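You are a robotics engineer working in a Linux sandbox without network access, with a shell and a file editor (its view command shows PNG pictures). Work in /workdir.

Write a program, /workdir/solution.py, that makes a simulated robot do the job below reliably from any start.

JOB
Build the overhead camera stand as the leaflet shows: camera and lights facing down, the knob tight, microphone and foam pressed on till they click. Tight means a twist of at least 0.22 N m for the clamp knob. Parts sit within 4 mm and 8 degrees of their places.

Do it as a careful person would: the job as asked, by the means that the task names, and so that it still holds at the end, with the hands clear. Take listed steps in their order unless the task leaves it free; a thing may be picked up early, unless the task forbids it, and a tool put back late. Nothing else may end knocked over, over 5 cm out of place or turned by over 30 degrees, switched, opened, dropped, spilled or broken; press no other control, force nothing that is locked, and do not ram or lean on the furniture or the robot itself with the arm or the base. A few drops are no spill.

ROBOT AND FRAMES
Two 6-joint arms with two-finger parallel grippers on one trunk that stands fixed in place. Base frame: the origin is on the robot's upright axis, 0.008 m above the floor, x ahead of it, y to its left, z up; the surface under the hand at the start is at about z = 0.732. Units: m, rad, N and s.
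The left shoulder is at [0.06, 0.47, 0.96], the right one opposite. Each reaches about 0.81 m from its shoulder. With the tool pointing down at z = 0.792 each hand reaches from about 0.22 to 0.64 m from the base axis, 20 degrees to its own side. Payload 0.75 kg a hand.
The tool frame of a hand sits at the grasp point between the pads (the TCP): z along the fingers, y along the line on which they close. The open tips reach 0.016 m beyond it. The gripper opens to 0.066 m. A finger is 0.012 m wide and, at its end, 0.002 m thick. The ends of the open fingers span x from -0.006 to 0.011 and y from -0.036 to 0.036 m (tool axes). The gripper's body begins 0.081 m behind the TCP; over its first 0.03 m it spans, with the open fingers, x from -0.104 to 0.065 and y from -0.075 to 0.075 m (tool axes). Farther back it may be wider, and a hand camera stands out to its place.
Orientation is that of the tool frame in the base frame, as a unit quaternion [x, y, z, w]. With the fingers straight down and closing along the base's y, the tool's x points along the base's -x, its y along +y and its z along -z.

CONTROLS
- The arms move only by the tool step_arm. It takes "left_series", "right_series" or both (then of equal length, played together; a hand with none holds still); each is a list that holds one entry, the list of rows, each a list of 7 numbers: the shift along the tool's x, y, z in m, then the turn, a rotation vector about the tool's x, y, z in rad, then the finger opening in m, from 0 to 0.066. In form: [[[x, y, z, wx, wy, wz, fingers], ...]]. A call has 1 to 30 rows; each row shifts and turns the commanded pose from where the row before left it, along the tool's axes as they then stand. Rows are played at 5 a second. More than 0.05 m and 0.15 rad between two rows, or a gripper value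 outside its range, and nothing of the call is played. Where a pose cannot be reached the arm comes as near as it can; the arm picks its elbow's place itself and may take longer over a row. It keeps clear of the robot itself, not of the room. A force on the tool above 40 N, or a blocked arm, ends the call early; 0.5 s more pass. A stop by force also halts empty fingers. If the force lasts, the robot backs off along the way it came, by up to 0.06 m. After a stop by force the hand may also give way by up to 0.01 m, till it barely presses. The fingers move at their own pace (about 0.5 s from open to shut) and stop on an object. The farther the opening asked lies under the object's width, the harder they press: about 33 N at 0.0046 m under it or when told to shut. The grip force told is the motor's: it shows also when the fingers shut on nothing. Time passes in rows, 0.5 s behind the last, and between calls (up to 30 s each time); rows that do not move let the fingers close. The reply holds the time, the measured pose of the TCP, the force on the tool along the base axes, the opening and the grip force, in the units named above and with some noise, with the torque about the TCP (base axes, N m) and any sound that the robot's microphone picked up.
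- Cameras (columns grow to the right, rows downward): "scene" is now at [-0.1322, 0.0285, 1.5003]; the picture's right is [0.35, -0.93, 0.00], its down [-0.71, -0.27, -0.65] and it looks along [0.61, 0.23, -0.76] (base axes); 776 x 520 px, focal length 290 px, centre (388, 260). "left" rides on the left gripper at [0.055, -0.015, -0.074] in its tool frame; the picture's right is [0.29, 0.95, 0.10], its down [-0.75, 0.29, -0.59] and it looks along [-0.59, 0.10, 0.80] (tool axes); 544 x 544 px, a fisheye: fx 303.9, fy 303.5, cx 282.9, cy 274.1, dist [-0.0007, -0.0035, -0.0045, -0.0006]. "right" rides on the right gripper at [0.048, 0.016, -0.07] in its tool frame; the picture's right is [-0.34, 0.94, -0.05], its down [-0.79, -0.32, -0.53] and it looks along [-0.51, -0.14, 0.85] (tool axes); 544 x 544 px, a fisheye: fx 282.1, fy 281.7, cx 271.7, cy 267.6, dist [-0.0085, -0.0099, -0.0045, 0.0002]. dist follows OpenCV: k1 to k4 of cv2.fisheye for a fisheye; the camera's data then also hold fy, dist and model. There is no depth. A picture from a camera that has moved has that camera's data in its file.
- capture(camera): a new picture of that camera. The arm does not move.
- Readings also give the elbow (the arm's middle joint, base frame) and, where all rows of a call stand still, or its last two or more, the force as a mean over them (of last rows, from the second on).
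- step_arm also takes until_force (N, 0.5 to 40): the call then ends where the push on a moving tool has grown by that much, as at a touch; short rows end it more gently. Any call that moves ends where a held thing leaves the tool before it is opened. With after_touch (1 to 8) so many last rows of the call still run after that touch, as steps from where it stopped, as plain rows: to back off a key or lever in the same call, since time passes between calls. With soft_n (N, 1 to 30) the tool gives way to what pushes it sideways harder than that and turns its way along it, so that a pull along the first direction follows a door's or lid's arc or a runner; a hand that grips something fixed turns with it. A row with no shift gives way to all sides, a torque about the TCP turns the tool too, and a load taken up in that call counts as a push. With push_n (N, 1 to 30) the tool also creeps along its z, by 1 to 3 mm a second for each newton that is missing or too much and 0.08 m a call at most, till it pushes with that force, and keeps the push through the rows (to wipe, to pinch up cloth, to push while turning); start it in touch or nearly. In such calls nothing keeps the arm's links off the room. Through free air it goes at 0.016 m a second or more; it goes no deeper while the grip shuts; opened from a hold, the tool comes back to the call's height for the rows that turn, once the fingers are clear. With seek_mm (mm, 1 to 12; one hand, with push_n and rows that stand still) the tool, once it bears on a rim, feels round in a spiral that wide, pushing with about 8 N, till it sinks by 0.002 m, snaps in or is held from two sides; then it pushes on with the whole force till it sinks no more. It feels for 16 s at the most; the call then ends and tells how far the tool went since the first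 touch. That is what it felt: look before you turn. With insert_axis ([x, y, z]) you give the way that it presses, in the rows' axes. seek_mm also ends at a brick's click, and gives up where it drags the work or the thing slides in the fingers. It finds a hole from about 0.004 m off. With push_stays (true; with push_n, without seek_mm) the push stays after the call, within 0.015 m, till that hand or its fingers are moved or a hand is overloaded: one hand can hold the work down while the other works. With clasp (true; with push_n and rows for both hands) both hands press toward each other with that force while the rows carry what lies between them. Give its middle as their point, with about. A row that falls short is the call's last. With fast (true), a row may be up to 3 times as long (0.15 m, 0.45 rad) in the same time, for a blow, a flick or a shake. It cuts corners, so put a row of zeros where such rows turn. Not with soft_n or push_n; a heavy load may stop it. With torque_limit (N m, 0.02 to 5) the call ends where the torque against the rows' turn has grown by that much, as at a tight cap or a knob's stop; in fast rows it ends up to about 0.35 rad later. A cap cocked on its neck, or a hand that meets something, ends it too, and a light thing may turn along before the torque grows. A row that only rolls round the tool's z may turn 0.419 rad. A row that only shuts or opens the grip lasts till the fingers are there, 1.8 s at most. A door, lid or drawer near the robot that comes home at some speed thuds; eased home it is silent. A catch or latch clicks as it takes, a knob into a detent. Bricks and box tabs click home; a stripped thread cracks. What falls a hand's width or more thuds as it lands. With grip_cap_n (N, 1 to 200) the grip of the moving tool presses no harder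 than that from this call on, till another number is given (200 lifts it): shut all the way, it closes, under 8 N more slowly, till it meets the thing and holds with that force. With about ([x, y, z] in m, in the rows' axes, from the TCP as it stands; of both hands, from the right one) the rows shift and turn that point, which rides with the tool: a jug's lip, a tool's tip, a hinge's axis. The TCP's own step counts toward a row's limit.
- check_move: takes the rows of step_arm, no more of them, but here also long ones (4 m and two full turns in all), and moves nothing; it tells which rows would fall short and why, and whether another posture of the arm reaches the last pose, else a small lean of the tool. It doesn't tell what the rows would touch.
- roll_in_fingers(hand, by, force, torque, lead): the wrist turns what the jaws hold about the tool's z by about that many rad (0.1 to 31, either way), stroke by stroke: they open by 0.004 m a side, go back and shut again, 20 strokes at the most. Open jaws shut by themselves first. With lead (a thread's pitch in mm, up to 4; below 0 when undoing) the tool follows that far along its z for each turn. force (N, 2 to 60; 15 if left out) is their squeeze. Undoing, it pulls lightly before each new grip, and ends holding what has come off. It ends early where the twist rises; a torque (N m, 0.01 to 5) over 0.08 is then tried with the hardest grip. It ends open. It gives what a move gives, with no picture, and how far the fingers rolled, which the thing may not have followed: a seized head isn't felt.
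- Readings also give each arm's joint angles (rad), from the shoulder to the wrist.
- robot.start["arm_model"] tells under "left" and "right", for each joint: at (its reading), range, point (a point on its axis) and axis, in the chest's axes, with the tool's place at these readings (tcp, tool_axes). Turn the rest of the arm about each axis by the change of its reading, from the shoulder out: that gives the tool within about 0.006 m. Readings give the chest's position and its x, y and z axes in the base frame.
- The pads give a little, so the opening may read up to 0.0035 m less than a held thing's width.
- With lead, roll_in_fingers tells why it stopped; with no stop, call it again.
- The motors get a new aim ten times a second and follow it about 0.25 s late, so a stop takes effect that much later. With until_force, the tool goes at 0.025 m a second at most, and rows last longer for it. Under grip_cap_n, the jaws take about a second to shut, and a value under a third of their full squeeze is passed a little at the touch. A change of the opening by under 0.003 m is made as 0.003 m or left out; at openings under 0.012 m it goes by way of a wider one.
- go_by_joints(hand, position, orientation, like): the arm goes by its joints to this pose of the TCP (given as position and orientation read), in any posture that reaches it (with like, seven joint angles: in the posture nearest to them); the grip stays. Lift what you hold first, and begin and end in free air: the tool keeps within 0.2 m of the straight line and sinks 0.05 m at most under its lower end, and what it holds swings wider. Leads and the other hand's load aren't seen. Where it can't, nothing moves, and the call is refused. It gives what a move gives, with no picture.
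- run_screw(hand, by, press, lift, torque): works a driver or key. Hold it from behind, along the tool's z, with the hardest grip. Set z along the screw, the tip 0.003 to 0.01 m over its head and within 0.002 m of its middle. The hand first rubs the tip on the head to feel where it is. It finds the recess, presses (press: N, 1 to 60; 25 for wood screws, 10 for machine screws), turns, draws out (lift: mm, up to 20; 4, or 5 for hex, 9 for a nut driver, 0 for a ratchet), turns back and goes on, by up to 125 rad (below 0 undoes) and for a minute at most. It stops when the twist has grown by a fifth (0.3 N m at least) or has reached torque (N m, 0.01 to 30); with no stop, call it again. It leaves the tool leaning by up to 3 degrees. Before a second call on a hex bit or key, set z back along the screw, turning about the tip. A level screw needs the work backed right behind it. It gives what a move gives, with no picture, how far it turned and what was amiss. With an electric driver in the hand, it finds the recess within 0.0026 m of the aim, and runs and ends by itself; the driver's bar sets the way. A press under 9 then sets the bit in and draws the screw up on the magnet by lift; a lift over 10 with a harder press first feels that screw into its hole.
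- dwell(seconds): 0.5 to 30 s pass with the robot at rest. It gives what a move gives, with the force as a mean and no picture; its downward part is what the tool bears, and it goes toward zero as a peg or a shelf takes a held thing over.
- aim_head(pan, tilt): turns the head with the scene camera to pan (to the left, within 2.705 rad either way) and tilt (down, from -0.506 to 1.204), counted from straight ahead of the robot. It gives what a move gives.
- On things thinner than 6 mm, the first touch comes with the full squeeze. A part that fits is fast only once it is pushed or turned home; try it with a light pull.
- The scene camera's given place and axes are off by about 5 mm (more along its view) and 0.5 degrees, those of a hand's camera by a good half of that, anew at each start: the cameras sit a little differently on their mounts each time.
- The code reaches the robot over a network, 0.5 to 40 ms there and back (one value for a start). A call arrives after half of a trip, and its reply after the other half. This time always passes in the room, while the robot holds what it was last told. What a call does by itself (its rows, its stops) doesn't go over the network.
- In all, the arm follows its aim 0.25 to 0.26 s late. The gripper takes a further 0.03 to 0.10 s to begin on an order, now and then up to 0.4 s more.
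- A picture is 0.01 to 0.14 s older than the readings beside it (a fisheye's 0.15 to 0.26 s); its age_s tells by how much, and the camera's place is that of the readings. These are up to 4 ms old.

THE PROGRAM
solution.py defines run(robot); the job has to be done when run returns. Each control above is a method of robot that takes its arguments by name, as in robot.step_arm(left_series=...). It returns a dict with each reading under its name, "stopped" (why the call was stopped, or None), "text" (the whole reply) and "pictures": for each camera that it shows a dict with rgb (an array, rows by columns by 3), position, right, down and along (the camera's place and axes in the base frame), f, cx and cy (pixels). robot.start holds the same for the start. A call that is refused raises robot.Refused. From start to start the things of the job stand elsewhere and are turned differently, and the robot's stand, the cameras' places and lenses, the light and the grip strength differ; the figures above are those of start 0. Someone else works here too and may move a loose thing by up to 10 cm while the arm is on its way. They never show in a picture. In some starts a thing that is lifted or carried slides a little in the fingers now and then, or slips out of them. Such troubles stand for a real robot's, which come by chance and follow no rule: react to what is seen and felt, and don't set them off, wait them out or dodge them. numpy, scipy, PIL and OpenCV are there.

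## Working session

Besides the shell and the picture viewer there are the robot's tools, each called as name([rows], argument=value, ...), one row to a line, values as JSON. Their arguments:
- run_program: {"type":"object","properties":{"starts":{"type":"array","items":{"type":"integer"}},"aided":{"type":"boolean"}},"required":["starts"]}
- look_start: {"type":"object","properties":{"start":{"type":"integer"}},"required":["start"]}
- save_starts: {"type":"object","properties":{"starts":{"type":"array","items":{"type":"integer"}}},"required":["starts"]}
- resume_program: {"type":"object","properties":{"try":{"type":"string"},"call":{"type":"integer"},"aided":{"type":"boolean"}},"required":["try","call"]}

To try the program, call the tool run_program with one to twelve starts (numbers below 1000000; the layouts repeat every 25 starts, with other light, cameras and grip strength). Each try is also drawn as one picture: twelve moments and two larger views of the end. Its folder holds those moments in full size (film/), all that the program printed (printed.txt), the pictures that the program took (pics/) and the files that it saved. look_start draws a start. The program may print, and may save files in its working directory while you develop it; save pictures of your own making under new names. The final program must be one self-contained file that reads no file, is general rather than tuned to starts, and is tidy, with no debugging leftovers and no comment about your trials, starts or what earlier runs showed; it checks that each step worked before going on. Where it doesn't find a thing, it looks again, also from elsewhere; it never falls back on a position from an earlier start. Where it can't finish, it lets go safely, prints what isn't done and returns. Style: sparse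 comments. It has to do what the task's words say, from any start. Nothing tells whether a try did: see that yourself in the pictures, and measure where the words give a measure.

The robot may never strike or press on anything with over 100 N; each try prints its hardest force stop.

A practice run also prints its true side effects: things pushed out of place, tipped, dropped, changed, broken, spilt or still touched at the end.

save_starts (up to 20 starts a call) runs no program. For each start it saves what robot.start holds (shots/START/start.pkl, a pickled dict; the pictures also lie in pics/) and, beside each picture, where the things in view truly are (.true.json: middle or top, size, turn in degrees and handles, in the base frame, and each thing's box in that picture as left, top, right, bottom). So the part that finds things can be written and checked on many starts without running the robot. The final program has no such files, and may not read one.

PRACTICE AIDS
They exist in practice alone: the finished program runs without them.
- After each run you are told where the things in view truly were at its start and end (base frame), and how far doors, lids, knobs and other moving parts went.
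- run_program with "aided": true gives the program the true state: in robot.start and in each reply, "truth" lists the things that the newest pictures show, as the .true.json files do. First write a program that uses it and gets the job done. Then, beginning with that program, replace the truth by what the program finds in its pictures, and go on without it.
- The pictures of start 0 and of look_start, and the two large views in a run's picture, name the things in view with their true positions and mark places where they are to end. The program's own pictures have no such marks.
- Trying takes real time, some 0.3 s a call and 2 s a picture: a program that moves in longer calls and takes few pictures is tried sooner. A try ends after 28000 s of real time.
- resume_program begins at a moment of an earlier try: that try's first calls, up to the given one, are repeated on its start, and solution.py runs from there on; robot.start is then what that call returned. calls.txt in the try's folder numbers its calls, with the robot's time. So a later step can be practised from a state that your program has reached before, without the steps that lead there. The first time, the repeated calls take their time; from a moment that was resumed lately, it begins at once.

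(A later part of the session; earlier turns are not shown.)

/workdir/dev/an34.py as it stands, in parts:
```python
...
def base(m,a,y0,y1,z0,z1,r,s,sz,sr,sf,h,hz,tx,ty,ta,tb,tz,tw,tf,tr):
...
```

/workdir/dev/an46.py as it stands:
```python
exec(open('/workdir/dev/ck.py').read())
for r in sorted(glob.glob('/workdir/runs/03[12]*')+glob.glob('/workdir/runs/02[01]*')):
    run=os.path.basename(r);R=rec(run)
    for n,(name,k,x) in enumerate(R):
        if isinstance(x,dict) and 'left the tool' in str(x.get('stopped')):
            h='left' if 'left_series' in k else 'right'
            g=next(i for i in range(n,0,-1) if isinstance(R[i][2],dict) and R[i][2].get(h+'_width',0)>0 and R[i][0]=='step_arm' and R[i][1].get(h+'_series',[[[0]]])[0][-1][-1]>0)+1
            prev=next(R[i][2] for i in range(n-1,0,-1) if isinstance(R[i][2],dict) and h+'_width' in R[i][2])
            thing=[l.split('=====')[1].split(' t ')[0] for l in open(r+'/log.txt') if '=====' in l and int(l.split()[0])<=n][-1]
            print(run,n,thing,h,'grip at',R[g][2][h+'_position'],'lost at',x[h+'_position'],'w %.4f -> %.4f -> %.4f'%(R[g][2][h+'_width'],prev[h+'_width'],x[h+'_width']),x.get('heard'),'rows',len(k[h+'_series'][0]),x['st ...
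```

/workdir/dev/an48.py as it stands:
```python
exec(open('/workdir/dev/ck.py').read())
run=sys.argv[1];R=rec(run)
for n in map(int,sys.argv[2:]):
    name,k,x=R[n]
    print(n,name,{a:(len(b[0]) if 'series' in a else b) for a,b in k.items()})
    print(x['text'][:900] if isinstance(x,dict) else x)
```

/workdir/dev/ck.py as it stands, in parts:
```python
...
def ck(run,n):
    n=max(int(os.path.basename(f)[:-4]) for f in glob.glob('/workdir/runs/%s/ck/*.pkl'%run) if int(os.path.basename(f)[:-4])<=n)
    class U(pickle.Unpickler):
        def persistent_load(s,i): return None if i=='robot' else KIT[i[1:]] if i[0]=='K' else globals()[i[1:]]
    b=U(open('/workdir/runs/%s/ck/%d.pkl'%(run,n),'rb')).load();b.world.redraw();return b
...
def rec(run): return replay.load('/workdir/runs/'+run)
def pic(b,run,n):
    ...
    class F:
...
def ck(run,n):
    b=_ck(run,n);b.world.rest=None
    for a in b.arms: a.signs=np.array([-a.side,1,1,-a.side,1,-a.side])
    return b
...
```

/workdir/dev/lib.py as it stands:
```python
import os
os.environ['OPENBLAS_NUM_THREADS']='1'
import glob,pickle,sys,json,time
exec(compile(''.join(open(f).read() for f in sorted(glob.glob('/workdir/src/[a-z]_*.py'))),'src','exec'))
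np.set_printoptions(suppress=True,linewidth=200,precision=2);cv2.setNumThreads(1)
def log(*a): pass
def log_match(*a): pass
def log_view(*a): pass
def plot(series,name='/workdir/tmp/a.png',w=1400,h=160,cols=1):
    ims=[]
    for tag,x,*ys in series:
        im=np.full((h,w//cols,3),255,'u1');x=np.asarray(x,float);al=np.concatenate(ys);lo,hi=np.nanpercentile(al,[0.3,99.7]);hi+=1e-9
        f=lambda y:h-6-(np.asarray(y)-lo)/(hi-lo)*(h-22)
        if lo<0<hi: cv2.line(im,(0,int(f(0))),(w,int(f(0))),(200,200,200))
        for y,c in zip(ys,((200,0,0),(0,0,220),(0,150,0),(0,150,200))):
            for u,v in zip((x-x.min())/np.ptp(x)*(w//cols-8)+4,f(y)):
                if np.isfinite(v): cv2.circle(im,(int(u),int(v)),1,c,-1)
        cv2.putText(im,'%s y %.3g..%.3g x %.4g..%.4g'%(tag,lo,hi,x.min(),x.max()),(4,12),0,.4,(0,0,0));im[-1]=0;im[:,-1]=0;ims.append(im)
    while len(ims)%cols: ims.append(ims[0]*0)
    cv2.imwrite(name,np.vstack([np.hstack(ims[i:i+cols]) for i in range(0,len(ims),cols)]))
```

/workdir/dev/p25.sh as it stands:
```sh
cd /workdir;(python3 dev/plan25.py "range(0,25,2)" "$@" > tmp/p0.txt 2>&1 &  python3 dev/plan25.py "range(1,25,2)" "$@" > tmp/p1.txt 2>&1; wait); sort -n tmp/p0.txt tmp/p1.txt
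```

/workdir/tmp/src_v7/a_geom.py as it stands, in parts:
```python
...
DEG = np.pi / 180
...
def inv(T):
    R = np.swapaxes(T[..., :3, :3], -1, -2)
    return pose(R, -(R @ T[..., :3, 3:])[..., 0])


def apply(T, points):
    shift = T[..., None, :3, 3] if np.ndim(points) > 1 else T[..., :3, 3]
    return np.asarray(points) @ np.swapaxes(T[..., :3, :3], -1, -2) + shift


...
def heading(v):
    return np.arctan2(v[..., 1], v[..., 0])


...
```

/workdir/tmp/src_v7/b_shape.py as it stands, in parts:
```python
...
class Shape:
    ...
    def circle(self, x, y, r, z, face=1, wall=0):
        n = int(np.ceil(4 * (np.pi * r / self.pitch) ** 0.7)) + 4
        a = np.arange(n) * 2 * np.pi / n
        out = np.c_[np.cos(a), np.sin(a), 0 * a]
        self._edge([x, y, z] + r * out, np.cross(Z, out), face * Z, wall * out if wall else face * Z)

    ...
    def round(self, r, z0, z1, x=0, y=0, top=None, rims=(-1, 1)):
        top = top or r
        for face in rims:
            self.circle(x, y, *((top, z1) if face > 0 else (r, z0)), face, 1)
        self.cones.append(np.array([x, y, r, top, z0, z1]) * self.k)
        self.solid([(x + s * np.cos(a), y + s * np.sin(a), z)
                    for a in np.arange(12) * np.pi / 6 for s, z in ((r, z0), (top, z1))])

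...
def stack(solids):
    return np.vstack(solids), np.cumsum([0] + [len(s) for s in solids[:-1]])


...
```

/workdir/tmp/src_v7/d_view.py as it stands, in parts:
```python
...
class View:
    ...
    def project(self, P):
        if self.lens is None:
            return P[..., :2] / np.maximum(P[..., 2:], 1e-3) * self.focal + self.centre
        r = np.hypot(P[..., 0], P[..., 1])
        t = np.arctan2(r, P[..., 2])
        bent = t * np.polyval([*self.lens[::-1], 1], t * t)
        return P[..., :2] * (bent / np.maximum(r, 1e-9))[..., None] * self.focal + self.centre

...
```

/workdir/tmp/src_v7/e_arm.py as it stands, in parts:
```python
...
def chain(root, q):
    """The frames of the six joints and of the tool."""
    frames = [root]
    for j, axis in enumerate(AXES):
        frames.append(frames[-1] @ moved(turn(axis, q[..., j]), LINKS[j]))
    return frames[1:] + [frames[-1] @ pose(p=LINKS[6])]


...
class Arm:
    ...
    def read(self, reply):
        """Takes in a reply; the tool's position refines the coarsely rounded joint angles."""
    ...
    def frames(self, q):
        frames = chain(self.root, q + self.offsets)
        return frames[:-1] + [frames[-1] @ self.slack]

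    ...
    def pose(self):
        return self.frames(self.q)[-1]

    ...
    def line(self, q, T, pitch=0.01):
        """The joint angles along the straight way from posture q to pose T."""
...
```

View /workdir/runs/032_start113/film.png

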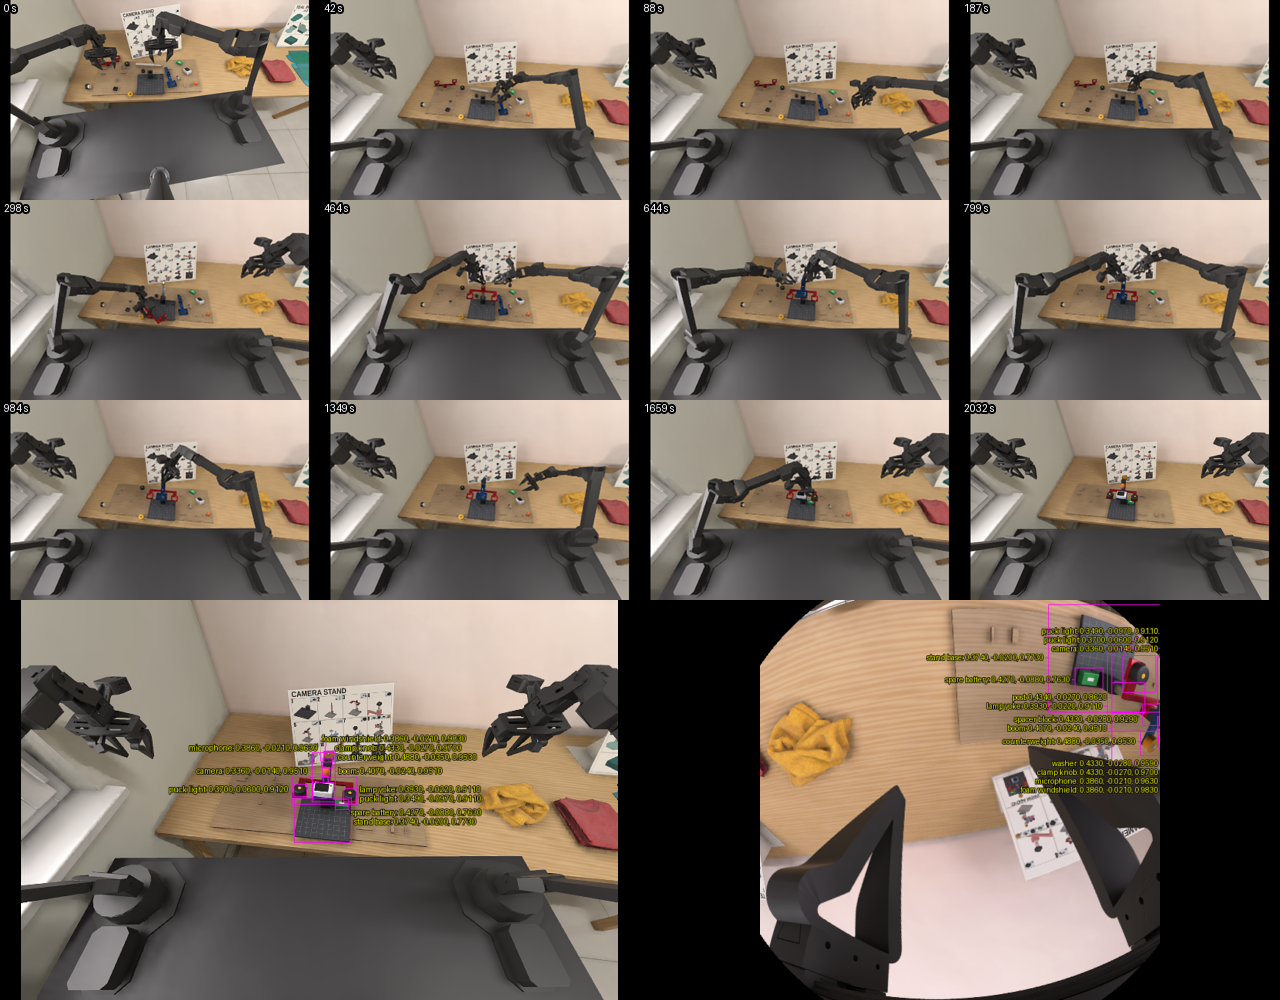

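```bash
cd /workdir && cat > dev/an50.py <<'E'
exec(open('/workdir/dev/ck.py').read())
ims=[]
for run,n in (('032_start113',1191),('029_start60',25)):
    b=ck(run,max(n,200));R=rec(run)
    v=pic(b,run,5)
    a=b.arms[0];a.read(R[n][2]);F=a.frames(a.q)
    im=cv2.resize(v.rgb,None,fx=1.5,fy=1.5)
    for i in (0,2,3,6):
        p=F[i][:3,3];print(run,i,p)
        for z in np.linspace(.74,p[2],12):
            u=v.project(apply(inv(v.pose),np.r_[p[:2],z]))*1.5
            cv2.circle(im,(int(u[0]),int(u[1])),2 if z<p[2] else 5,(0,255,0),-1)
    for x in np.linspace(0,1,11):
        u=v.project(apply(inv(v.pose),np.r_[x,.71,.74]))*1.5;cv2.circle(im,(int(u[0]),int(u[1])),2,(255,0,0),-1)
    ims.append(im)
cv2.imwrite('/workdir/tmp/a.png',np.vstack(ims)[...,::-1])
E
python3 dev/an50.py
```

```text
032_start113 0 [0.06 0.47 0.96]
032_start113 2 [0.24 0.53 1.2 ]
032_start113 3 [0.44 0.59 0.98]
032_start113 6 [0.41 0.47 0.82]Traceback (most recent call last):
  File "/workdir/dev/an50.py", line 4, in <module>
    b=ck(run,max(n,200));R=rec(run)
  File "<string>", line 27, in ck
  File "<string>", line 4, in ck
ValueError: max() iterable argument is empty
```

View /workdir/tmp/a.png

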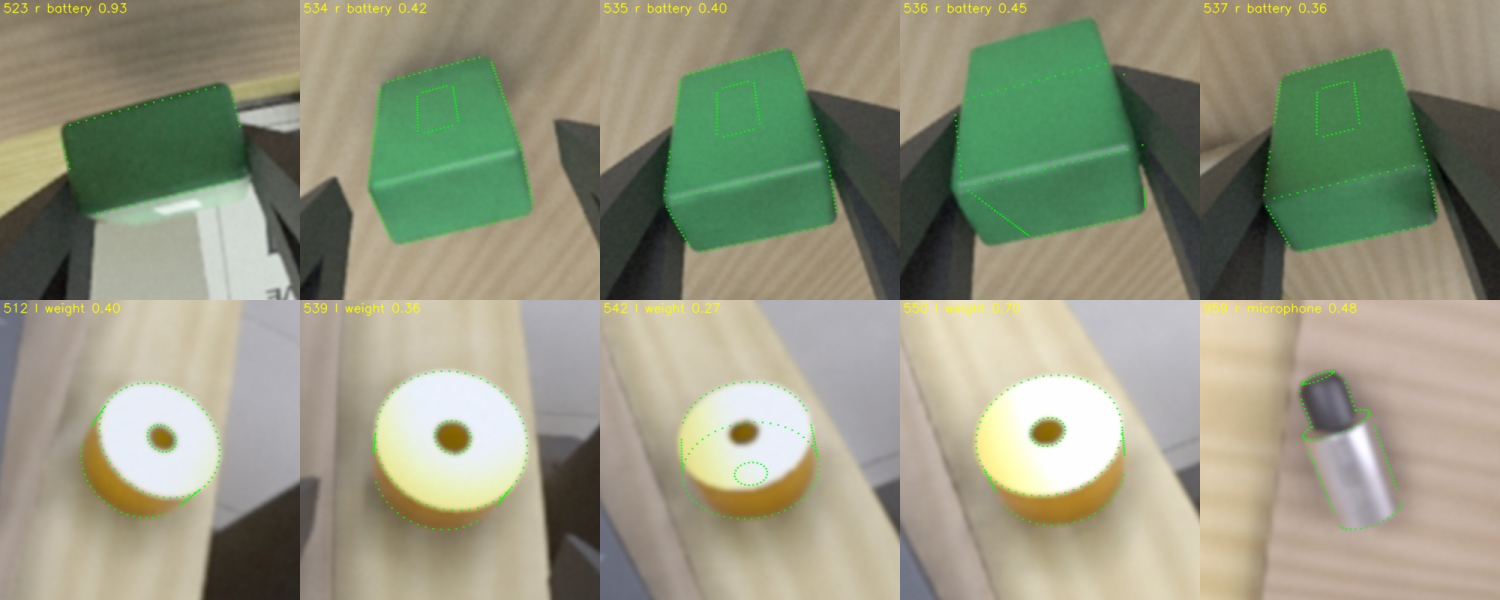

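```bash
cd /workdir && sed -i "s/(('032_start113',1191),('029_start60',25))/(('032_start113',1191),)/" dev/an50.py && python3 dev/an50.py; ls runs | grep -E '^02[2-9]|^030'; python3 dev/an48.py 029_start60 24 25 | grep -E "^[0-9]|left_pos|left_joint|leant|stop"
```

```text
032_start113 0 [0.06 0.47 0.96]
032_start113 2 [0.24 0.53 1.2 ]
032_start113 3 [0.44 0.59 0.98]
032_start113 6 [0.41 0.47 0.82]
022_start60
023_start60
024_start60
025_start60
026_start60
027_start60
028_start60
029_start60
030_start60
24 step_arm {'right_series': 3}
left_position: [0.4186, 0.2939, 0.7973]
left_joint angles: [0.037, 0.574, 0.0, 2.1, 1.347, 0.99, -2.573]
25 step_arm {'right_series': 3}
left_position: [0.4186, 0.2943, 0.797]
left_joint angles: [0.037, 0.574, 0.0, 2.1, 1.346, 0.988, -2.573]
the left forearm leant on something, up to 12 N
```

View /workdir/tmp/a.png

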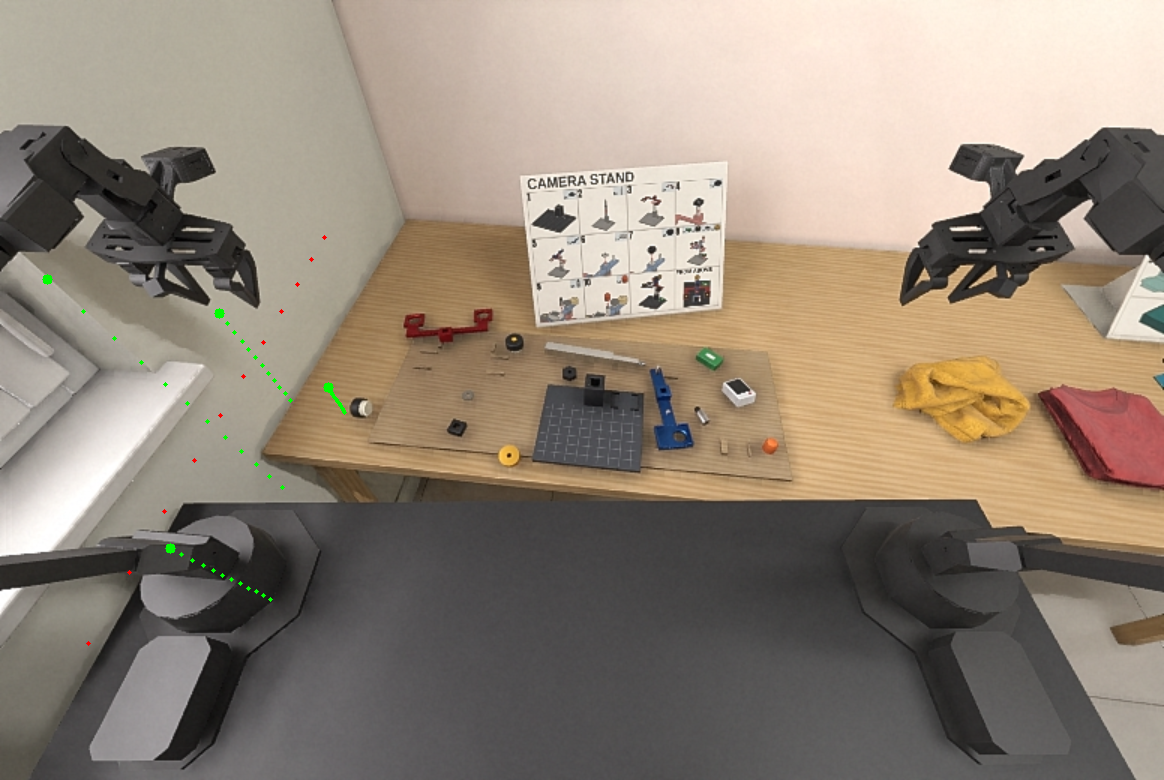

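```bash
cd /workdir && cat > dev/an51.py <<'E'
exec(open('/workdir/dev/ck.py').read())
ims=[]
runs=sorted((os.path.basename(r) for r in glob.glob('/workdir/runs/03[12]*')),key=lambda r:int(r.split('start')[1])%25)
for run in runs:
    b=ck(run,300);v=pic(b,run,5);B=b.board.pose
    G=np.stack(np.meshgrid(np.arange(-.85,.85,.0045),np.arange(.5,-.35,-.0045),-.008),-1)[:,:,0]
    uv=v.project(apply(inv(v.pose)@B,G.reshape(-1,3)).reshape(G.shape)).astype('f4')
    im=cv2.remap(v.rgb,uv[...,0],uv[...,1],cv2.INTER_LINEAR)
    px=lambda p:(int((p[0]+.85)/.0045),int((.5-p[1])/.0045))
    for x in (-.8,-.7,-.6,-.5): cv2.line(im,px((x,.5)),px((x,.4)),(255,0,0),1);cv2.line(im,px((x,-.1)),px((x,0)),(255,0,0),1)
    for y in (-.16,-.2,-.24,-.28): cv2.line(im,px((.45,y)),px((.52,y)),(0,0,255),1)
    for s in (1,-1): cv2.circle(im,px(apply(inv(B),np.array([.45,.57*s,.74]))),3,(0,255,0),-1)
    cv2.putText(im,'%d'%(int(run.split('start')[1])%25),(180,14),0,.5,(255,0,0),1)
    print(run,B[:3,3].round(3).tolist(),round(heading(B[:3,0])/DEG+90,1),'base on board',apply(inv(B),b.base.pose[:3,3]).round(3).tolist())
    ims.append(im)
cv2.imwrite('/workdir/tmp/a.png',np.vstack([np.hstack(ims[i:i+4]) for i in range(0,24,4)])[...,::-1])
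E
python3 dev/an51.py
```

```text
032_start100 [0.42, 0.086, 0.739] -5.1 base on board [-0.002, -0.018, 0.0]
032_start101 [0.555, 0.034, 0.757] -7.2 base on board [0.072, -0.128, -0.001]
031_start77 [0.467, 0.075, 0.756] 4.7 base on board [0.034, 0.021, 0.0]
031_start78 [0.537, -0.039, 0.744] -6.3 base on board [0.01, 0.0, -0.0]
031_start79 [0.476, 0.035, 0.748] -0.9 base on board [-0.001, 0.008, -0.0]
032_start105 [0.534, 0.017, 0.748] -5.3 base on board [-0.0, 0.012, -0.0]
032_start106 [0.543, 0.049, 0.751] 1.9 base on board [0.006, 0.019, 0.0]
031_start82 [0.474, 0.117, 0.744] 3.6 base on board [0.045, -0.043, 0.0]
032_start108 [0.478, 0.117, 0.74] 1.7 base on board [-0.022, 0.011, -0.0]
032_start109 [0.514, -0.009, 0.755] -6.4 base on board [-0.0, 0.013, 0.0]
032_start110 [0.499, -0.034, 0.746] -2.5 base on board [0.055, -0.061, 0.0]
031_start86 [0.455, -0.024, 0.751] -3.9 base on board [-0.007, 0.006, 0.0]
032_start113 [0.454, -0.0, 0.739] -5.3 base on board [0.026, -0.017, -0.0]
031_start89 [0.455, 0.058, 0.757] -1.1 base on board [-0.023, 0.021, 0.0]
031_start90 [0.438, 0.093, 0.759] 1.3 base on board [0.021, 0.021, -0.0]
031_start91 [0.457, 0.063, 0.75] 2.7 base on board [-0.021, 0.013, -0.0]
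031_start92 [0.518, 0.055, 0.747] -5.7 base on board [-0.001, 0.007, -0.0]
031_start93 [0.476, 0.158, 0.742] 4.9 base on board [0.006, 0.022, 0.001]
032_start119 [0.525, -0.002, 0.744] -3.0 base on board [0.025, 0.012, 0.0]
032_start120 [0.529, -0.039, 0.745] -7.8 base on board [-0.012, 0.018, 0.0]
032_start121 [0.445, 0.068, 0.745] 3.7 base on board [-0.017, -0.0, 0.0]
032_start122 [0.499, 0.069, 0.758] -1.7 base on board [-0.091, -0.046, 0.0]
031_start98 [0.436, -0.01, 0.739] -6.0 base on board [-0.018, 0.013, 0.0]
031_start99 [0.463, -0.101, 0.752] -7.5 base on board [-0.019, -0.123, -0.0]
```

View /workdir/tmp/a.png

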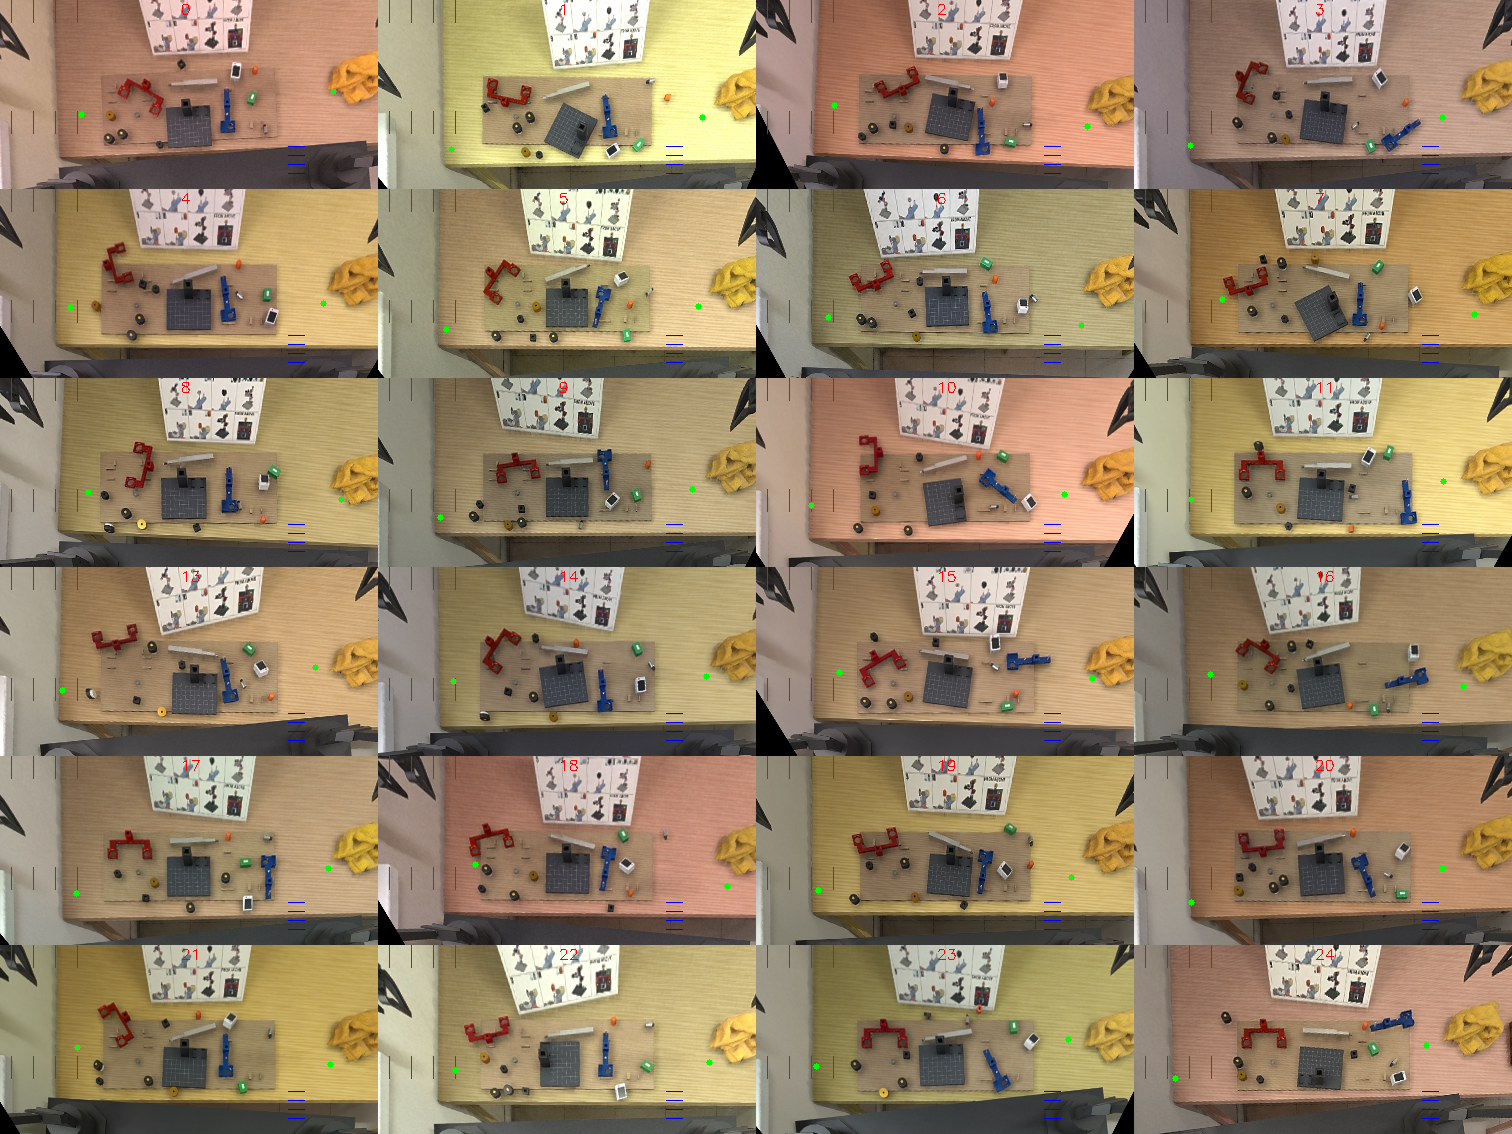

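```bash
cd /workdir && cat > dev/an52.py <<'E'
exec(open('/workdir/dev/ck.py').read())
R=rec('029_start60')
sh=pose(p=[.06,.47,.96])
for n,(name,k,x) in enumerate(R[:34]):
    if isinstance(x,dict) and 'left_joint angles' in x:
        q=np.delete(x['left_joint angles'],2)*[-1,1,1,-1,1,-1];F=chain(sh,q)
        print(n,name,list(k)[:1],q,F[3][:3,3],x['left_position'],x['left_wrist_force'],[l for l in x['text'].split('\n') if 'leant' in l],[kk for kk in x if 'lean' in kk])
print(R[25][2].keys())
E
python3 dev/an52.py; head -30 runs/029_start60/log.txt | cut -c1-150
```

```text
0 start [] [-0.04  0.57  2.1  -1.35  1.    2.57] [0.41 0.46 0.91] [0.4178, 0.2927, 0.7987] [2.5, -1.0, -5.3] [] []
1 go_by_joints ['hand'] [-0.04  0.57  2.1  -1.35  1.    2.57] [0.41 0.46 0.91] [0.4177, 0.2927, 0.7987] [2.0, -0.7, -4.9] [] []
2 go_by_joints ['hand'] [-0.04  0.57  2.1  -1.35  1.    2.57] [0.41 0.46 0.91] [0.4178, 0.2932, 0.7982] [-1.7, -0.2, -0.8] [] []
3 step_arm ['right_series'] [-0.04  0.57  2.1  -1.35  0.99  2.57] [0.41 0.46 0.91] [0.4185, 0.2938, 0.7974] [-1.1, 0.4, -0.9] [] []
4 step_arm ['right_series'] [-0.04  0.57  2.1  -1.35  0.99  2.57] [0.41 0.46 0.91] [0.4185, 0.2938, 0.7974] [-1.1, 0.0, -1.4] [] []
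5 go_by_joints ['hand'] [-0.04  0.57  2.1  -1.35  0.99  2.57] [0.41 0.46 0.91] [0.4185, 0.2938, 0.7974] [-0.7, 0.5, -0.9] [] []
8 step_arm ['right_series'] [-0.04  0.57  2.1  -1.35  0.99  2.57] [0.41 0.46 0.91] [0.4185, 0.2938, 0.7974] [-0.4, 1.1, -1.0] [] []
9 step_arm ['right_series'] [-0.04  0.57  2.1  -1.35  0.99  2.57] [0.41 0.46 0.91] [0.4185, 0.2938, 0.7974] [-1.5, 0.1, -0.6] [] []
10 step_arm ['right_series'] [-0.04  0.57  2.1  -1.35  0.99  2.57] [0.41 0.46 0.91] [0.4185, 0.2938, 0.7974] [-1.0, 0.2, -1.6] [] []
11 step_arm ['right_series'] [-0.04  0.57  2.1  -1.35  0.99  2.57] [0.41 0.46 0.91] [0.4185, 0.2938, 0.7974] [-1.3, 0.2, -1.5] [] []
12 step_arm ['right_series'] [-0.04  0.57  2.1  -1.35  0.99  2.57] [0.41 0.46 0.91] [0.4185, 0.2938, 0.7974] [-2.5, 0.1, -0.4] [] []
13 step_arm ['right_series'] [-0.04  0.57  2.1  -1.35  0.99  2.57] [0.41 0.46 0.91] [0.4185, 0.2938, 0.7974] [-1.7, 0.4, -1.4] [] []
14 step_arm ['right_series'] [-0.04  0.57  2.1  -1.35  0.99  2.57] [0.41 0.46 0.91] [0.4185, 0.2938, 0.7974] [-2.1, 0.6, -1.8] [] []
15 step_arm ['right_series'] [-0.04  0.57  2.1  -1.35  0.99  2.57] [0.41 0.46 0.91] [0.4185, 0.2938, 0.7974] [-1.4, 0.1, -1.3] [] []
16 step_arm ['right_series'] [-0.04  0.57  2.1  -1.35  0.99  2.57] [0.41 0.46 0.91] [0.4185, 0.2938, 0.7974] [-2.2, 0.3, -1.3] [] []
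17 step_arm ['right_series'] [-0.04  0.57  2.1  -1.35  0.99  2.57] [0.41 0.46 0.91] [0.4185, 0.2938, 0.7974] [-1.7, 1.1, -1.9] [] []
18 step_arm ['right_series'] [-0.04  0.57  2.1  -1.35  0.99  2.57] [0.41 0.46 0.91] [0.4186, 0.2939, 0.7973] [-0.3, -0.2, -1.7] [] []
19 go_by_joints ['hand'] [-0.04  0.57  2.1  -1.35  0.99  2.57] [0.41 0.46 0.91] [0.4186, 0.2939, 0.7973] [-0.6, 0.1, -0.8] [] []
22 step_arm ['right_series'] [-0.04  0.57  2.1  -1.35  0.99  2.57] [0.41 0.46 0.91] [0.4186, 0.2939, 0.7973] [0.1, -0.4, -1.7] [] []
23 step_arm ['right_series'] [-0.04  0.57  2.1  -1.35  0.99  2.57] [0.41 0.46 0.91] [0.4186, 0.2939, 0.7973] [0.0, -0.1, -1.5] [] []
24 step_arm ['right_series'] [-0.04  0.57  2.1  -1.35  0.99  2.57] [0.41 0.46 0.91] [0.4186, 0.2939, 0.7973] [-1.4, 0.8, -2.5] [] []
25 step_arm ['right_series'] [-0.04  0.57  2.1  -1.35  0.99  2.57] [0.41 0.46 0.91] [0.4186, 0.2943, 0.797] [-0.9, -0.7, -0.2] ['the left forearm leant on something, up to 12 N'] ['the left forearm leant on something, up to 12 N']
26 go_by_joints ['hand'] [-0.04  0.57  2.1  -1.35  0.99  2.57] [0.41 0.46 0.91] [0.4186, 0.2942, 0.7972] [0.4, 0.0, -0.3] [] []
dict_keys(['stopped', 'text', 'time_s', 'left_position', 'left_orientation', 'left_wrist_force', 'left_ft_torque', 'left_width', 'left_grip_force', 'left_joint angles', 'left_elbow', 'right_position', 'right_orientation', 'right_wrist_force', 'right_ft_torque', 'right_width', 'right_grip_force', 'right_joint angles', 'right_elbow', "right joints allow a turn about the tool's z of", 'the left forearm leant on something, up to 12 N', 'chest position', 'chest axes', 'head pan, tilt', 'heard', 'stops so far', 'stopped in row 2 (left hand)', 'pictures'])
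806     see 1 r base track ok 0.50 n264 s5 [1.4 1.0 -1.2 2.9 -5.5 5.5]
806     see 2 r yoke track ok 0.80 n58 s1 [0.1 -0.5 -0.3 4.2 3.0 -1.3]
806     see 3 r battery track ok 0.52 n154 s21 [-0.5 -1.2 0.9 20.2 -1.2 -12.8]
806     see 4 r first light track BAD 0.35 n29 s2 [-0.2 0.2 0.5 -2.2 -2.8 -1.5]
807     see 5 r base track BAD 0.40 n268 s17 [-1.3 -0.7 0.5 -2.2 3.9 -2.0]
807     see 6 r yoke track ok 0.77 n55 s1 [-0.9 1.3 0.1 -3.0 -1.9 -3.8]
807     see 7 r battery track ok 0.58 n157 s19 [-0.4 -2.3 0.7 -2.7 6.6 -14.2]
807     see 8 r first light track BAD 0.35 n27 s4 [-0.3 0.4 0.5 -1.6 -3.1 -2.4]
820     see 9 r base track ok 0.77 n362 s2 [0.5 0.9 -0.1 1.0 2.8 12.9]
820     see 10 r post track ok 0.53 n50 s0 [0.0 0.1 0.0 -0.4 0.3 -12.1]
820     see 11 r yoke track ok 0.78 n107 s3 [-1.1 -0.9 -0.5 2.6 -3.0 -16.8]
820     see 12 r battery track BAD 0.67 n9 s0 [-0.1 0.1 -0.1 0.3 -0.6 -5.9]
820     see 13 r first light track ok 0.54 n76 s4 [0.1 -0.1 -0.1 -24.4 2.5 -0.8]
821     see 14 r base track ok 0.76 n359 s16 [0.5 -0.8 0.7 -3.3 0.9 2.3]
821     see 15 r post track ok 0.56 n47 s0 [-0.0 0.3 0.0 -1.4 -0.3 -1.3]
821     see 16 r yoke track ok 0.77 n114 s3 [0.3 0.3 0.3 -2.5 -4.9 6.9]
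821     see 17 r battery track BAD 0.78 n9 s0 [-0.1 0.0 -0.0 -0.0 -0.6 -7.3]
821     see 18 r first light track ok 0.59 n76 s1 [0.1 -0.1 0.1 -5.0 3.7 0.0]
825 EVENT thud, thud, thud, thud stopped in row 2 (left hand): the arm was blocked; the commanded pose is now the measured one
826 EVENT thud, thud None
```

```bash
cd /workdir && python3 dev/an46.py 2>&1 | cut -c1-230; cat dev/plan25.py; cat dev/ed.py; cat dev/data.py
```

```text
020_start1 100  post left grip at [0.4341, 0.0956, 0.7859] lost at [0.4347, 0.0955, 0.8083] w 0.0181 -> 0.0181 -> 0.0000 None rows 5 row 5 (
020_start21 957  camera right grip at [0.5942, -0.1086, 0.7794] lost at [0.5929, -0.1103, 0.8007] w 0.0550 -> 0.0550 -> 0.0000 None rows 5 row 5 (
020_start3 1430  microphone right grip at [0.4489, -0.1816, 0.7664] lost at [0.4619, -0.0559, 1.0315] w 0.0157 -> 0.0158 -> 0.0000 thud rows 30 row 7 (
021_start60 333  boom right grip at [0.4645, -0.291, 0.7718] lost at [0.4589, -0.2957, 0.8382] w 0.0257 -> 0.0257 -> 0.0000 None rows 24 row 4 (
021_start63 998  second light left grip at [0.4129, 0.4509, 0.7536] lost at [0.4502, 0.408, 0.8178] w 0.0370 -> 0.0370 -> 0.0000 None rows 30 row 8 (
031_start82 344  boom right grip at [0.4701, -0.0557, 0.7712] lost at [0.4691, -0.056, 0.792] w 0.0257 -> 0.0257 -> 0.0000 None rows 5 row 5 (
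031_start82 914  camera right grip at [0.5037, -0.2876, 0.7682] lost at [0.5011, -0.2223, 0.8287] w 0.0371 -> 0.0371 -> 0.0000 None rows 27 row 8 (
031_start90 289  boom right grip at [0.502, -0.3039, 0.78] lost at [0.5283, -0.2192, 0.8838] w 0.0272 -> 0.0272 -> 0.0000 None rows 27 row 6 (
031_start90 836  battery right grip at [0.3043, -0.1755, 0.7782] lost at [0.3538, -0.2484, 0.9167] w 0.0307 -> 0.0307 -> 0.0000 None rows 30 row 7 (
031_start92 121  post left grip at [0.4649, 0.1222, 0.7782] lost at [0.4661, 0.0992, 0.942] w 0.0185 -> 0.0185 -> 0.0000 None rows 26 row 15 
031_start92 535  washer left grip at [0.5146, 0.2845, 0.7679] lost at [0.5111, 0.0615, 0.9866] w 0.0204 -> 0.0204 -> 0.0000 None rows 3 row 3 (
031_start92 1031  weight left grip at [0.4591, 0.2225, 0.7642] lost at [0.46, 0.2227, 0.7872] w 0.0357 -> 0.0357 -> 0.0000 None rows 5 row 5 (
032_start100 644  battery right grip at [0.4322, -0.1862, 0.7583] lost at [0.4207, -0.1558, 0.8551] w 0.0302 -> 0.0302 -> 0.0000 None rows 30 row 12 
032_start106 91  post left grip at [0.6435, 0.1033, 0.7846] lost at [0.6051, 0.0766, 0.9291] w 0.0185 -> 0.0181 -> 0.0000 None rows 19 row 6 (
032_start109 1177  first light right grip at [0.412, 0.161, 0.7948] lost at [0.4329, -0.0713, 1.0425] w 0.0342 -> 0.0194 -> 0.0000 None rows 9 row 1 (
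032_start110 1162  foam right grip at [0.6247, -0.1823, 0.7777] lost at [0.6004, -0.1602, 0.9883] w 0.0144 -> 0.0144 -> 0.0000 None rows 30 row 15 
032_start119 1410  first light right grip at [0.4058, 0.1488, 0.7814] lost at [0.2961, 0.1496, 0.9388] w 0.0353 -> 0.0353 -> 0.0000 thud, thud rows 30 row 8 (
032_start120 122  post left grip at [0.6156, 0.0403, 0.7789] lost at [0.502, 0.0402, 0.9147] w 0.0200 -> 0.0190 -> 0.0000 thud rows 27 row 18 
032_start121 1073  second light left grip at [0.3086, 0.2429, 0.7761] lost at [0.2977, 0.233, 0.9432] w 0.0361 -> 0.0361 -> 0.0000 thud rows 16 row 9 (
exec(open('/workdir/dev/data.py').read())
def truth_builder(st):
    class R: start=pickle.load(open('/workdir/shots/%d/start.pkl'%st,'rb'))
    b=Builder(R);w=b.world;tr={}
    for c in('scene','left','right'):
        for t in json.load(open('/workdir/shots/%d/pics/000_%s.true.json'%(st,c)))['things']:
            n=NAMES.get(t['name'],t['name'])
            if n=='first light' and n in tr and norm(np.subtract(tr[n]['centre'],t['centre']))>.01: n='second light'
            tr[n]=t
    tr.setdefault('camera stand board',dict(centre=np.add(tr['post']['centre'],[-.07,0,0]),yaw=-90,tilt=0));byaw=tr['camera stand board']['yaw']
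    w.scale=tr['base']['size'][0]/.2;w.redraw();z=tr['base']['foot_top_z'][0];w.table_height=z-.008
    for n,t in tr.items():
        n={'camera stand leaflet':'leaflet','camera stand board':'board'}.get(n,n)
        if n not in b.things: continue
        th=b.things[n];R=rot(Z*t['yaw']*DEG)
        if n in('camera','yoke'): R=R@[r for r in th.rests if r[2,2]>.9][0]
        if t['tilt']>45: R=R@rot(X*t['tilt']*DEG)
        if n=='post': R=rot(Z*(byaw+90)*DEG)@rot(X*90*DEG)
        T=th.around(np.array(t['centre']),R)
        if n=='board': T[2,3]=z
        else: T[2,3]+=t['foot_top_z'][0]-apply(T,th.shape.points)[:,2].min()*(n!='base')-T[2,3]*(n=='base')
        w.put(th,T,LEVEL)
    if not b.things['washer'].known: w.put(b.things['washer'],b.board.pose@pose(p=np.array([-235,-30,7])*w.scale*MM),LEVEL)
    for a in b.arms: a.q=a.home
    return b
if __name__=='__main__':
  for st in eval(sys.argv[1]):
    b=truth_builder(st);r=[];t0=time.time()
    for n in sum(STEPS,[]):
        th=b.things[n]
        if th.known and (len(sys.argv)<3 or n in sys.argv[2:]):
            try:
                P=b.plan(th)
                if not P: raise Trouble
                (len(P)>2 or max(s.cost for s in P)>6) and r.append(n[:3]+' '+','.join('%s%.0f:%.0f'%(s.arm.name[0]+'~'*(not s.grasp.firm),angle((s.T@s.grasp.T)[:3,2],-Z)/DEG,s.cost) for s in P))
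            except Trouble:
                p=Planner(b.world,th,b.goals(th));o=[]
                for k in(0,-1):
                    for a in b.arms:
                        H=[h for h,(x,g) in enumerate(p.holds) if x is a and np.isfinite(p.best[k,h])]
                        o.append('%d/%d'%(sum(np.isfinite(p.places[k].crowding(p.spaces[a],p.holds[h][1],np.flatnonzero(np.isfinite(p.tables[k][h]).any(1)))).any() for h in H),len(H)))
                r.append(n.upper()+' goal %s %s start %s %s'%tuple(o))
        b.world.put(th,b.seat(th),LEVEL,b.carrier(th))
    print(st,'yaw %.0f'%(heading(b.base.pose[:3,0])/DEG),b.base.pose[:2,3],' | '.join(r),'%.0fs'%(time.time()-t0),flush=True)
def ed(f,*pairs):
    p='/workdir/'+(f if '/' in f else 'src/'+f);s=open(p).read()
    for a,b in zip(pairs[::2],pairs[1::2]):
        assert s.count(a)==1,(f,s.count(a),a)
        s=s.replace(a,b)
    open(p,'w').write(s)
def between(f,a,b,new):
    p='/workdir/'+(f if '/' in f else 'src/'+f);s=open(p).read();assert s.count(a)==1,(f,s.count(a),a)
    i=s.index(a);j=s.index(b,i+1) if b else len(s)
    open(p,'w').write(s[:i]+new+s[j:])
exec(open('/workdir/dev/lib.py').read())
NAMES={'stand base':'base','post':'post','lamp yoke':'yoke','spacer block':'spacer','boom':'boom','washer':'washer','counterweight':'weight','camera':'camera','puck light':'first light','spare battery':'battery','clamp knob':'knob','microphone':'microphone','foam windshield':'foam'}
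STARTS=[1,7,10,11,14,22,23,24,30,34]
def raw(st): return pickle.load(open('/workdir/runs/016_start%d/views.pkl'%st,'rb'))
def mont(ims,size,name='/workdir/tmp/a.png',tags=None,W=1500):
    ims=[cv2.resize(np.ascontiguousarray(i),size,interpolation=cv2.INTER_AREA) for i in ims];c=min(len(ims),W//size[0])
    for i,t in zip(ims,tags or []): cv2.putText(i,str(t),(3,13),0,.42,(255,255,0),1,cv2.LINE_AA)
    while len(ims)%c: ims.append(ims[0]*0)
    cv2.imwrite(name,np.vstack([np.hstack(ims[i:i+c]) for i in range(0,len(ims),c)])[...,::-1])
class FakeRobot:
    def __init__(s,st): s.start=pickle.load(open('/workdir/runs/016_start%d/rec.pkl'%st,'rb'))[2]
def setup(st):
    d=raw(st);r=FakeRobot(st);arms={n:Arm(r,n,k) for n,k in(('left',1),('right',-1))}
    T={n:Thing(n,KIT[n]) for n in KIT};w=World(r,list(arms.values()),list(T.values()));w.scale=d['scale'];w.redraw()
    for n,a in arms.items(): a.__dict__.update(d['arms'][n]);a.q=a.home
    w.P[:49,:49]=d['P'][:49,:49];w.put(T['base'],d['base'],doubt_of(.001,.003));w.table_height=d['base'][2,3]-.008
    V=[]
    for v in d['views']:
        a=arms[v['arm']];a.q=v['q'];a.width=v['width'];x=View(v['picture'],a);x.tag={'puck':'first light','puck2':'second light'}.get(v['tag'],v['tag']);x.rgb=v['picture']['rgb'];V.append(x);a.q=a.home
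    tr={}
    for t in d['truth']:
        n=NAMES.get(t['name'],t['name']);tr['second light' if n in tr else n]=t
    sys.path.insert(0,'/workdir/dev');import replay
    for _,_,x in replay.load('/workdir/runs/016_start%d'%st):
        for t in x.get('truth',[]):
            if t['name'] not in NAMES: tr[t['name']]=t
    off=T['base'].middle-tr['base']['centre']-1.2*MM*Z
    for t in tr.values():
        if 'centre' in t: t['at']=t['centre']+off
    w.head.mount=camera_pose(d['scene']);sc=View(d['scene'],w.head);sc.rgb=d['scene']['rgb']
    for c,v in((w.head,sc),*[(v.camera,v) for v in V if v.tag=='cal'][::3]):
        x=v.sample(v.spots(T['base'].shape,inv(v.pose)@T['base'].pose)[0][None])[0];c.white=np.median(x/x.mean(1,keepdims=True),0)
    return w,T,V,sc,tr
def crop(v,items,size=150,pad=14):
    al=np.vstack(items);c=(al.min(0)+al.max(0))/2;r=np.ptp(al,axis=0).max()/2+pad;z=size/2/r
    im=cv2.warpAffine((255*(v.rgb/255.)**.75).astype('u1'),np.array([[z,0,size/2-z*c[0]],[0,z,size/2-z*c[1]]]),(size,size),flags=cv2.INTER_CUBIC)
    for u in (al-c)*z+size/2: cv2.circle(im,(int(u[0]*16),int(u[1]*16)),4,(0,255,0),-1,cv2.LINE_AA,4)
    return im
def furnish(w,T,tr):
    t=tr['camera stand leaflet'];l=T['leaflet'];l.size=t['size'][0]/.427/w.scale;w.redraw();R=rot(Z*t['yaw']*DEG);w.put(l,l.around(t['at'],R),doubt_of(.005,.01))
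    t=tr['camera stand board'];l=T['board'];w.put(l,pose(rot(Z*t['yaw']*DEG),[*t['at'][:2],T['base'].pose[2,3]]),doubt_of(.003,.01))
def furnish(w,T,sc):
    b=T['base'];w.absorb(sc,b,w.match(sc,b));z=w.table_height
    l=T['leaflet'];m=search(w,sc,l,[moved(turn(2,a*DEG),[x,0,z]) for a in range(-114,-65,8) for x in(.64,.7,.76)],.3,doubt_of(.04,[.003,.003,.1]));P=sc.pose@m.M;eye=sc.pose[:3,3];k=(z-eye[2])/(P[2,3]-eye[2])
    P[:3,3]=eye+k*(P[:3,3]-eye);l.size=k;w.redraw();w.put(l,P,doubt_of(.005,.01))
    o=T['board'];m=search(w,sc,o,[moved(turn(2,a*DEG),[b.middle[0]+.05,b.middle[1],b.pose[2,3]]) for a in np.arange(-108,-71,1.5)],.1,doubt_of([.01,.01,.001],[.003,.003,.03]));w.put(o,sc.pose@m.M,doubt_of([.005,.005,.001],[.002,.002,.01]))
```

```bash
cd /workdir && time bash dev/p25.sh battery "first light" "second light" camera weight microphone foam; python3 dev/an47.py 032_start106 1236 battery 6; cat dev/lib.py
```

```text
0 yaw -92 [0.41 0.09] cam r13:0,r13:0,r9:0,r23:1 3s
1 yaw 146 [ 0.42 -0.02] bat r0:1,r0:0,r52:4,r52:7 | cam l36:2,l36:1,l2:0,l15:1 | sec l30:1,l30:8 | mic r7:0,r11:1,r17:1,r75:7 9s
2 yaw -96 [0.49 0.04]  6s
3 yaw -105 [ 0.54 -0.05] bat r7:1,r7:0,r45:3,r45:6 | fir l30:1,l30:2,r30:2,r30:1 11s
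4 yaw -91 [0.49 0.03] bat r38:3,r38:6 | mic r15:1,r75:7 4s
5 yaw -95 [0.55 0.02] bat r38:2,r38:9 | wei l38:1,l38:2,r52:4,r53:8 11s
6 yaw -86 [0.56 0.04] bat r~38:2,r~38:2,r50:4,r50:12 | wei l52:6,l52:8 | fir l30:1,l30:9 5s
7 yaw -149 [0.43 0.07] bat r38:3,r38:7 | cam r2:1,r2:0,r39:2,r53:3 6s
8 yaw -88 [0.49 0.14] bat r52:3,r52:6 | sec l3:1,l50:7,l43:3,l23:1 21s
9 yaw -96 [ 0.53 -0.01] bat r45:4,r45:7 | wei l60:10,l60:8 | fir l30:1,l30:8 13s
10 yaw -175 [ 0.44 -0.08] bat r38:2,r38:7 | wei l52:3,l53:8 | mic r9:0,r83:9 6s
11 yaw -97 [ 0.46 -0.02] wei l38:1,l38:6 | foa r21:2,r17:1,r38:2,r53:3 13s
12 yaw -94 [0.44 0.11] cam r13:1,r13:0,r17:0,r30:1 5s
13 yaw -97 [ 0.43 -0.03] bat r30:2,r30:6 | fir l27:1,l8:0,l41:2,l23:3 20s
14 yaw -82 [0.48 0.09] bat r52:6,r52:5 7s
15 yaw -97 [0.45 0.07] bat r30:2,r30:6 | cam r13:0,r13:0,r17:0,r30:1 4s
16 yaw -79 [0.46 0.08]  4s
17 yaw -95 [0.52 0.06] bat r45:3,r45:6 | mic r8:1,r82:8 4s
18 yaw -86 [0.5  0.16] bat r27:2,r27:2,l50:8,l50:13 | mic r17:2,r82:9 7s
19 yaw -98 [ 0.53 -0.02] bat r15:2,r15:0,r52:6,r52:5 | fir l0:0,l0:0,r38:3,r38:1 | mic r17:2,r82:9 11s
20 yaw -94 [ 0.55 -0.03] wei l38:1,l38:2,r52:3,r52:6 | fir l30:1,l30:2,r30:2,r30:2 14s
21 yaw -89 [0.44 0.09] wei l0:8,l0:0,l15:1,l15:1 | cam r33:4,r33:1,r17:0,r30:1 19s
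22 yaw -1 [0.46 0.16] bat r8:0,r7:0,l38:5,l38:6 | mic r1:1,r8:0,l31:2,l60:4 12s
23 yaw -94 [0.45 0.01] foa r34:5,r38:2,r38:3,r52:3 12s
24 yaw 78 [ 0.35 -0.07] bat r45:2,r45:5,l45:4,l45:5 | sec l22:1,l22:0,r38:5,r37:2 14s
13.2=2.7+10.5 right w47 rank2.4 lean 50 dir 3 camup 0.8 [ 0.92  1.05  1.02 -1.03  0.74 -1.56] ['base -0.8 [-87, -12, -113, 27]', 'yoke 5.8 [0, 0, -130, 31]'] UP ['base 2.5 [13, -40, -10, 1]', 'yoke -1.3 [0, 0, -130, 31]', 'boom -2.7 [0, 0, -165, 36]'] BACK ['yoke 0.5 [53, 12, -76, 18]']
import os
os.environ['OPENBLAS_NUM_THREADS']='1'
import glob,pickle,sys,json,time
exec(compile(''.join(open(f).read() for f in sorted(glob.glob('/workdir/src/[a-z]_*.py'))),'src','exec'))
np.set_printoptions(suppress=True,linewidth=200,precision=2);cv2.setNumThreads(1)
def log(*a): pass
def log_match(*a): pass
def log_view(*a): pass
def plot(series,name='/workdir/tmp/a.png',w=1400,h=160,cols=1):
    ims=[]
    for tag,x,*ys in series:
        im=np.full((h,w//cols,3),255,'u1');x=np.asarray(x,float);al=np.concatenate(ys);lo,hi=np.nanpercentile(al,[0.3,99.7]);hi+=1e-9
        f=lambda y:h-6-(np.asarray(y)-lo)/(hi-lo)*(h-22)
        if lo<0<hi: cv2.line(im,(0,int(f(0))),(w,int(f(0))),(200,200,200))
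        for y,c in zip(ys,((200,0,0),(0,0,220),(0,150,0),(0,150,200))):
            for u,v in zip((x-x.min())/np.ptp(x)*(w//cols-8)+4,f(y)):
                if np.isfinite(v): cv2.circle(im,(int(u),int(v)),1,c,-1)
        cv2.putText(im,'%s y %.3g..%.3g x %.4g..%.4g'%(tag,lo,hi,x.min(),x.max()),(4,12),0,.4,(0,0,0));im[-1]=0;im[:,-1]=0;ims.append(im)
    while len(ims)%cols: ims.append(ims[0]*0)
    cv2.imwrite(name,np.vstack([np.hstack(ims[i:i+cols]) for i in range(0,len(ims),cols)]))
real	2m16.798s
user	4m1.231s
sys	0m0.838s
```

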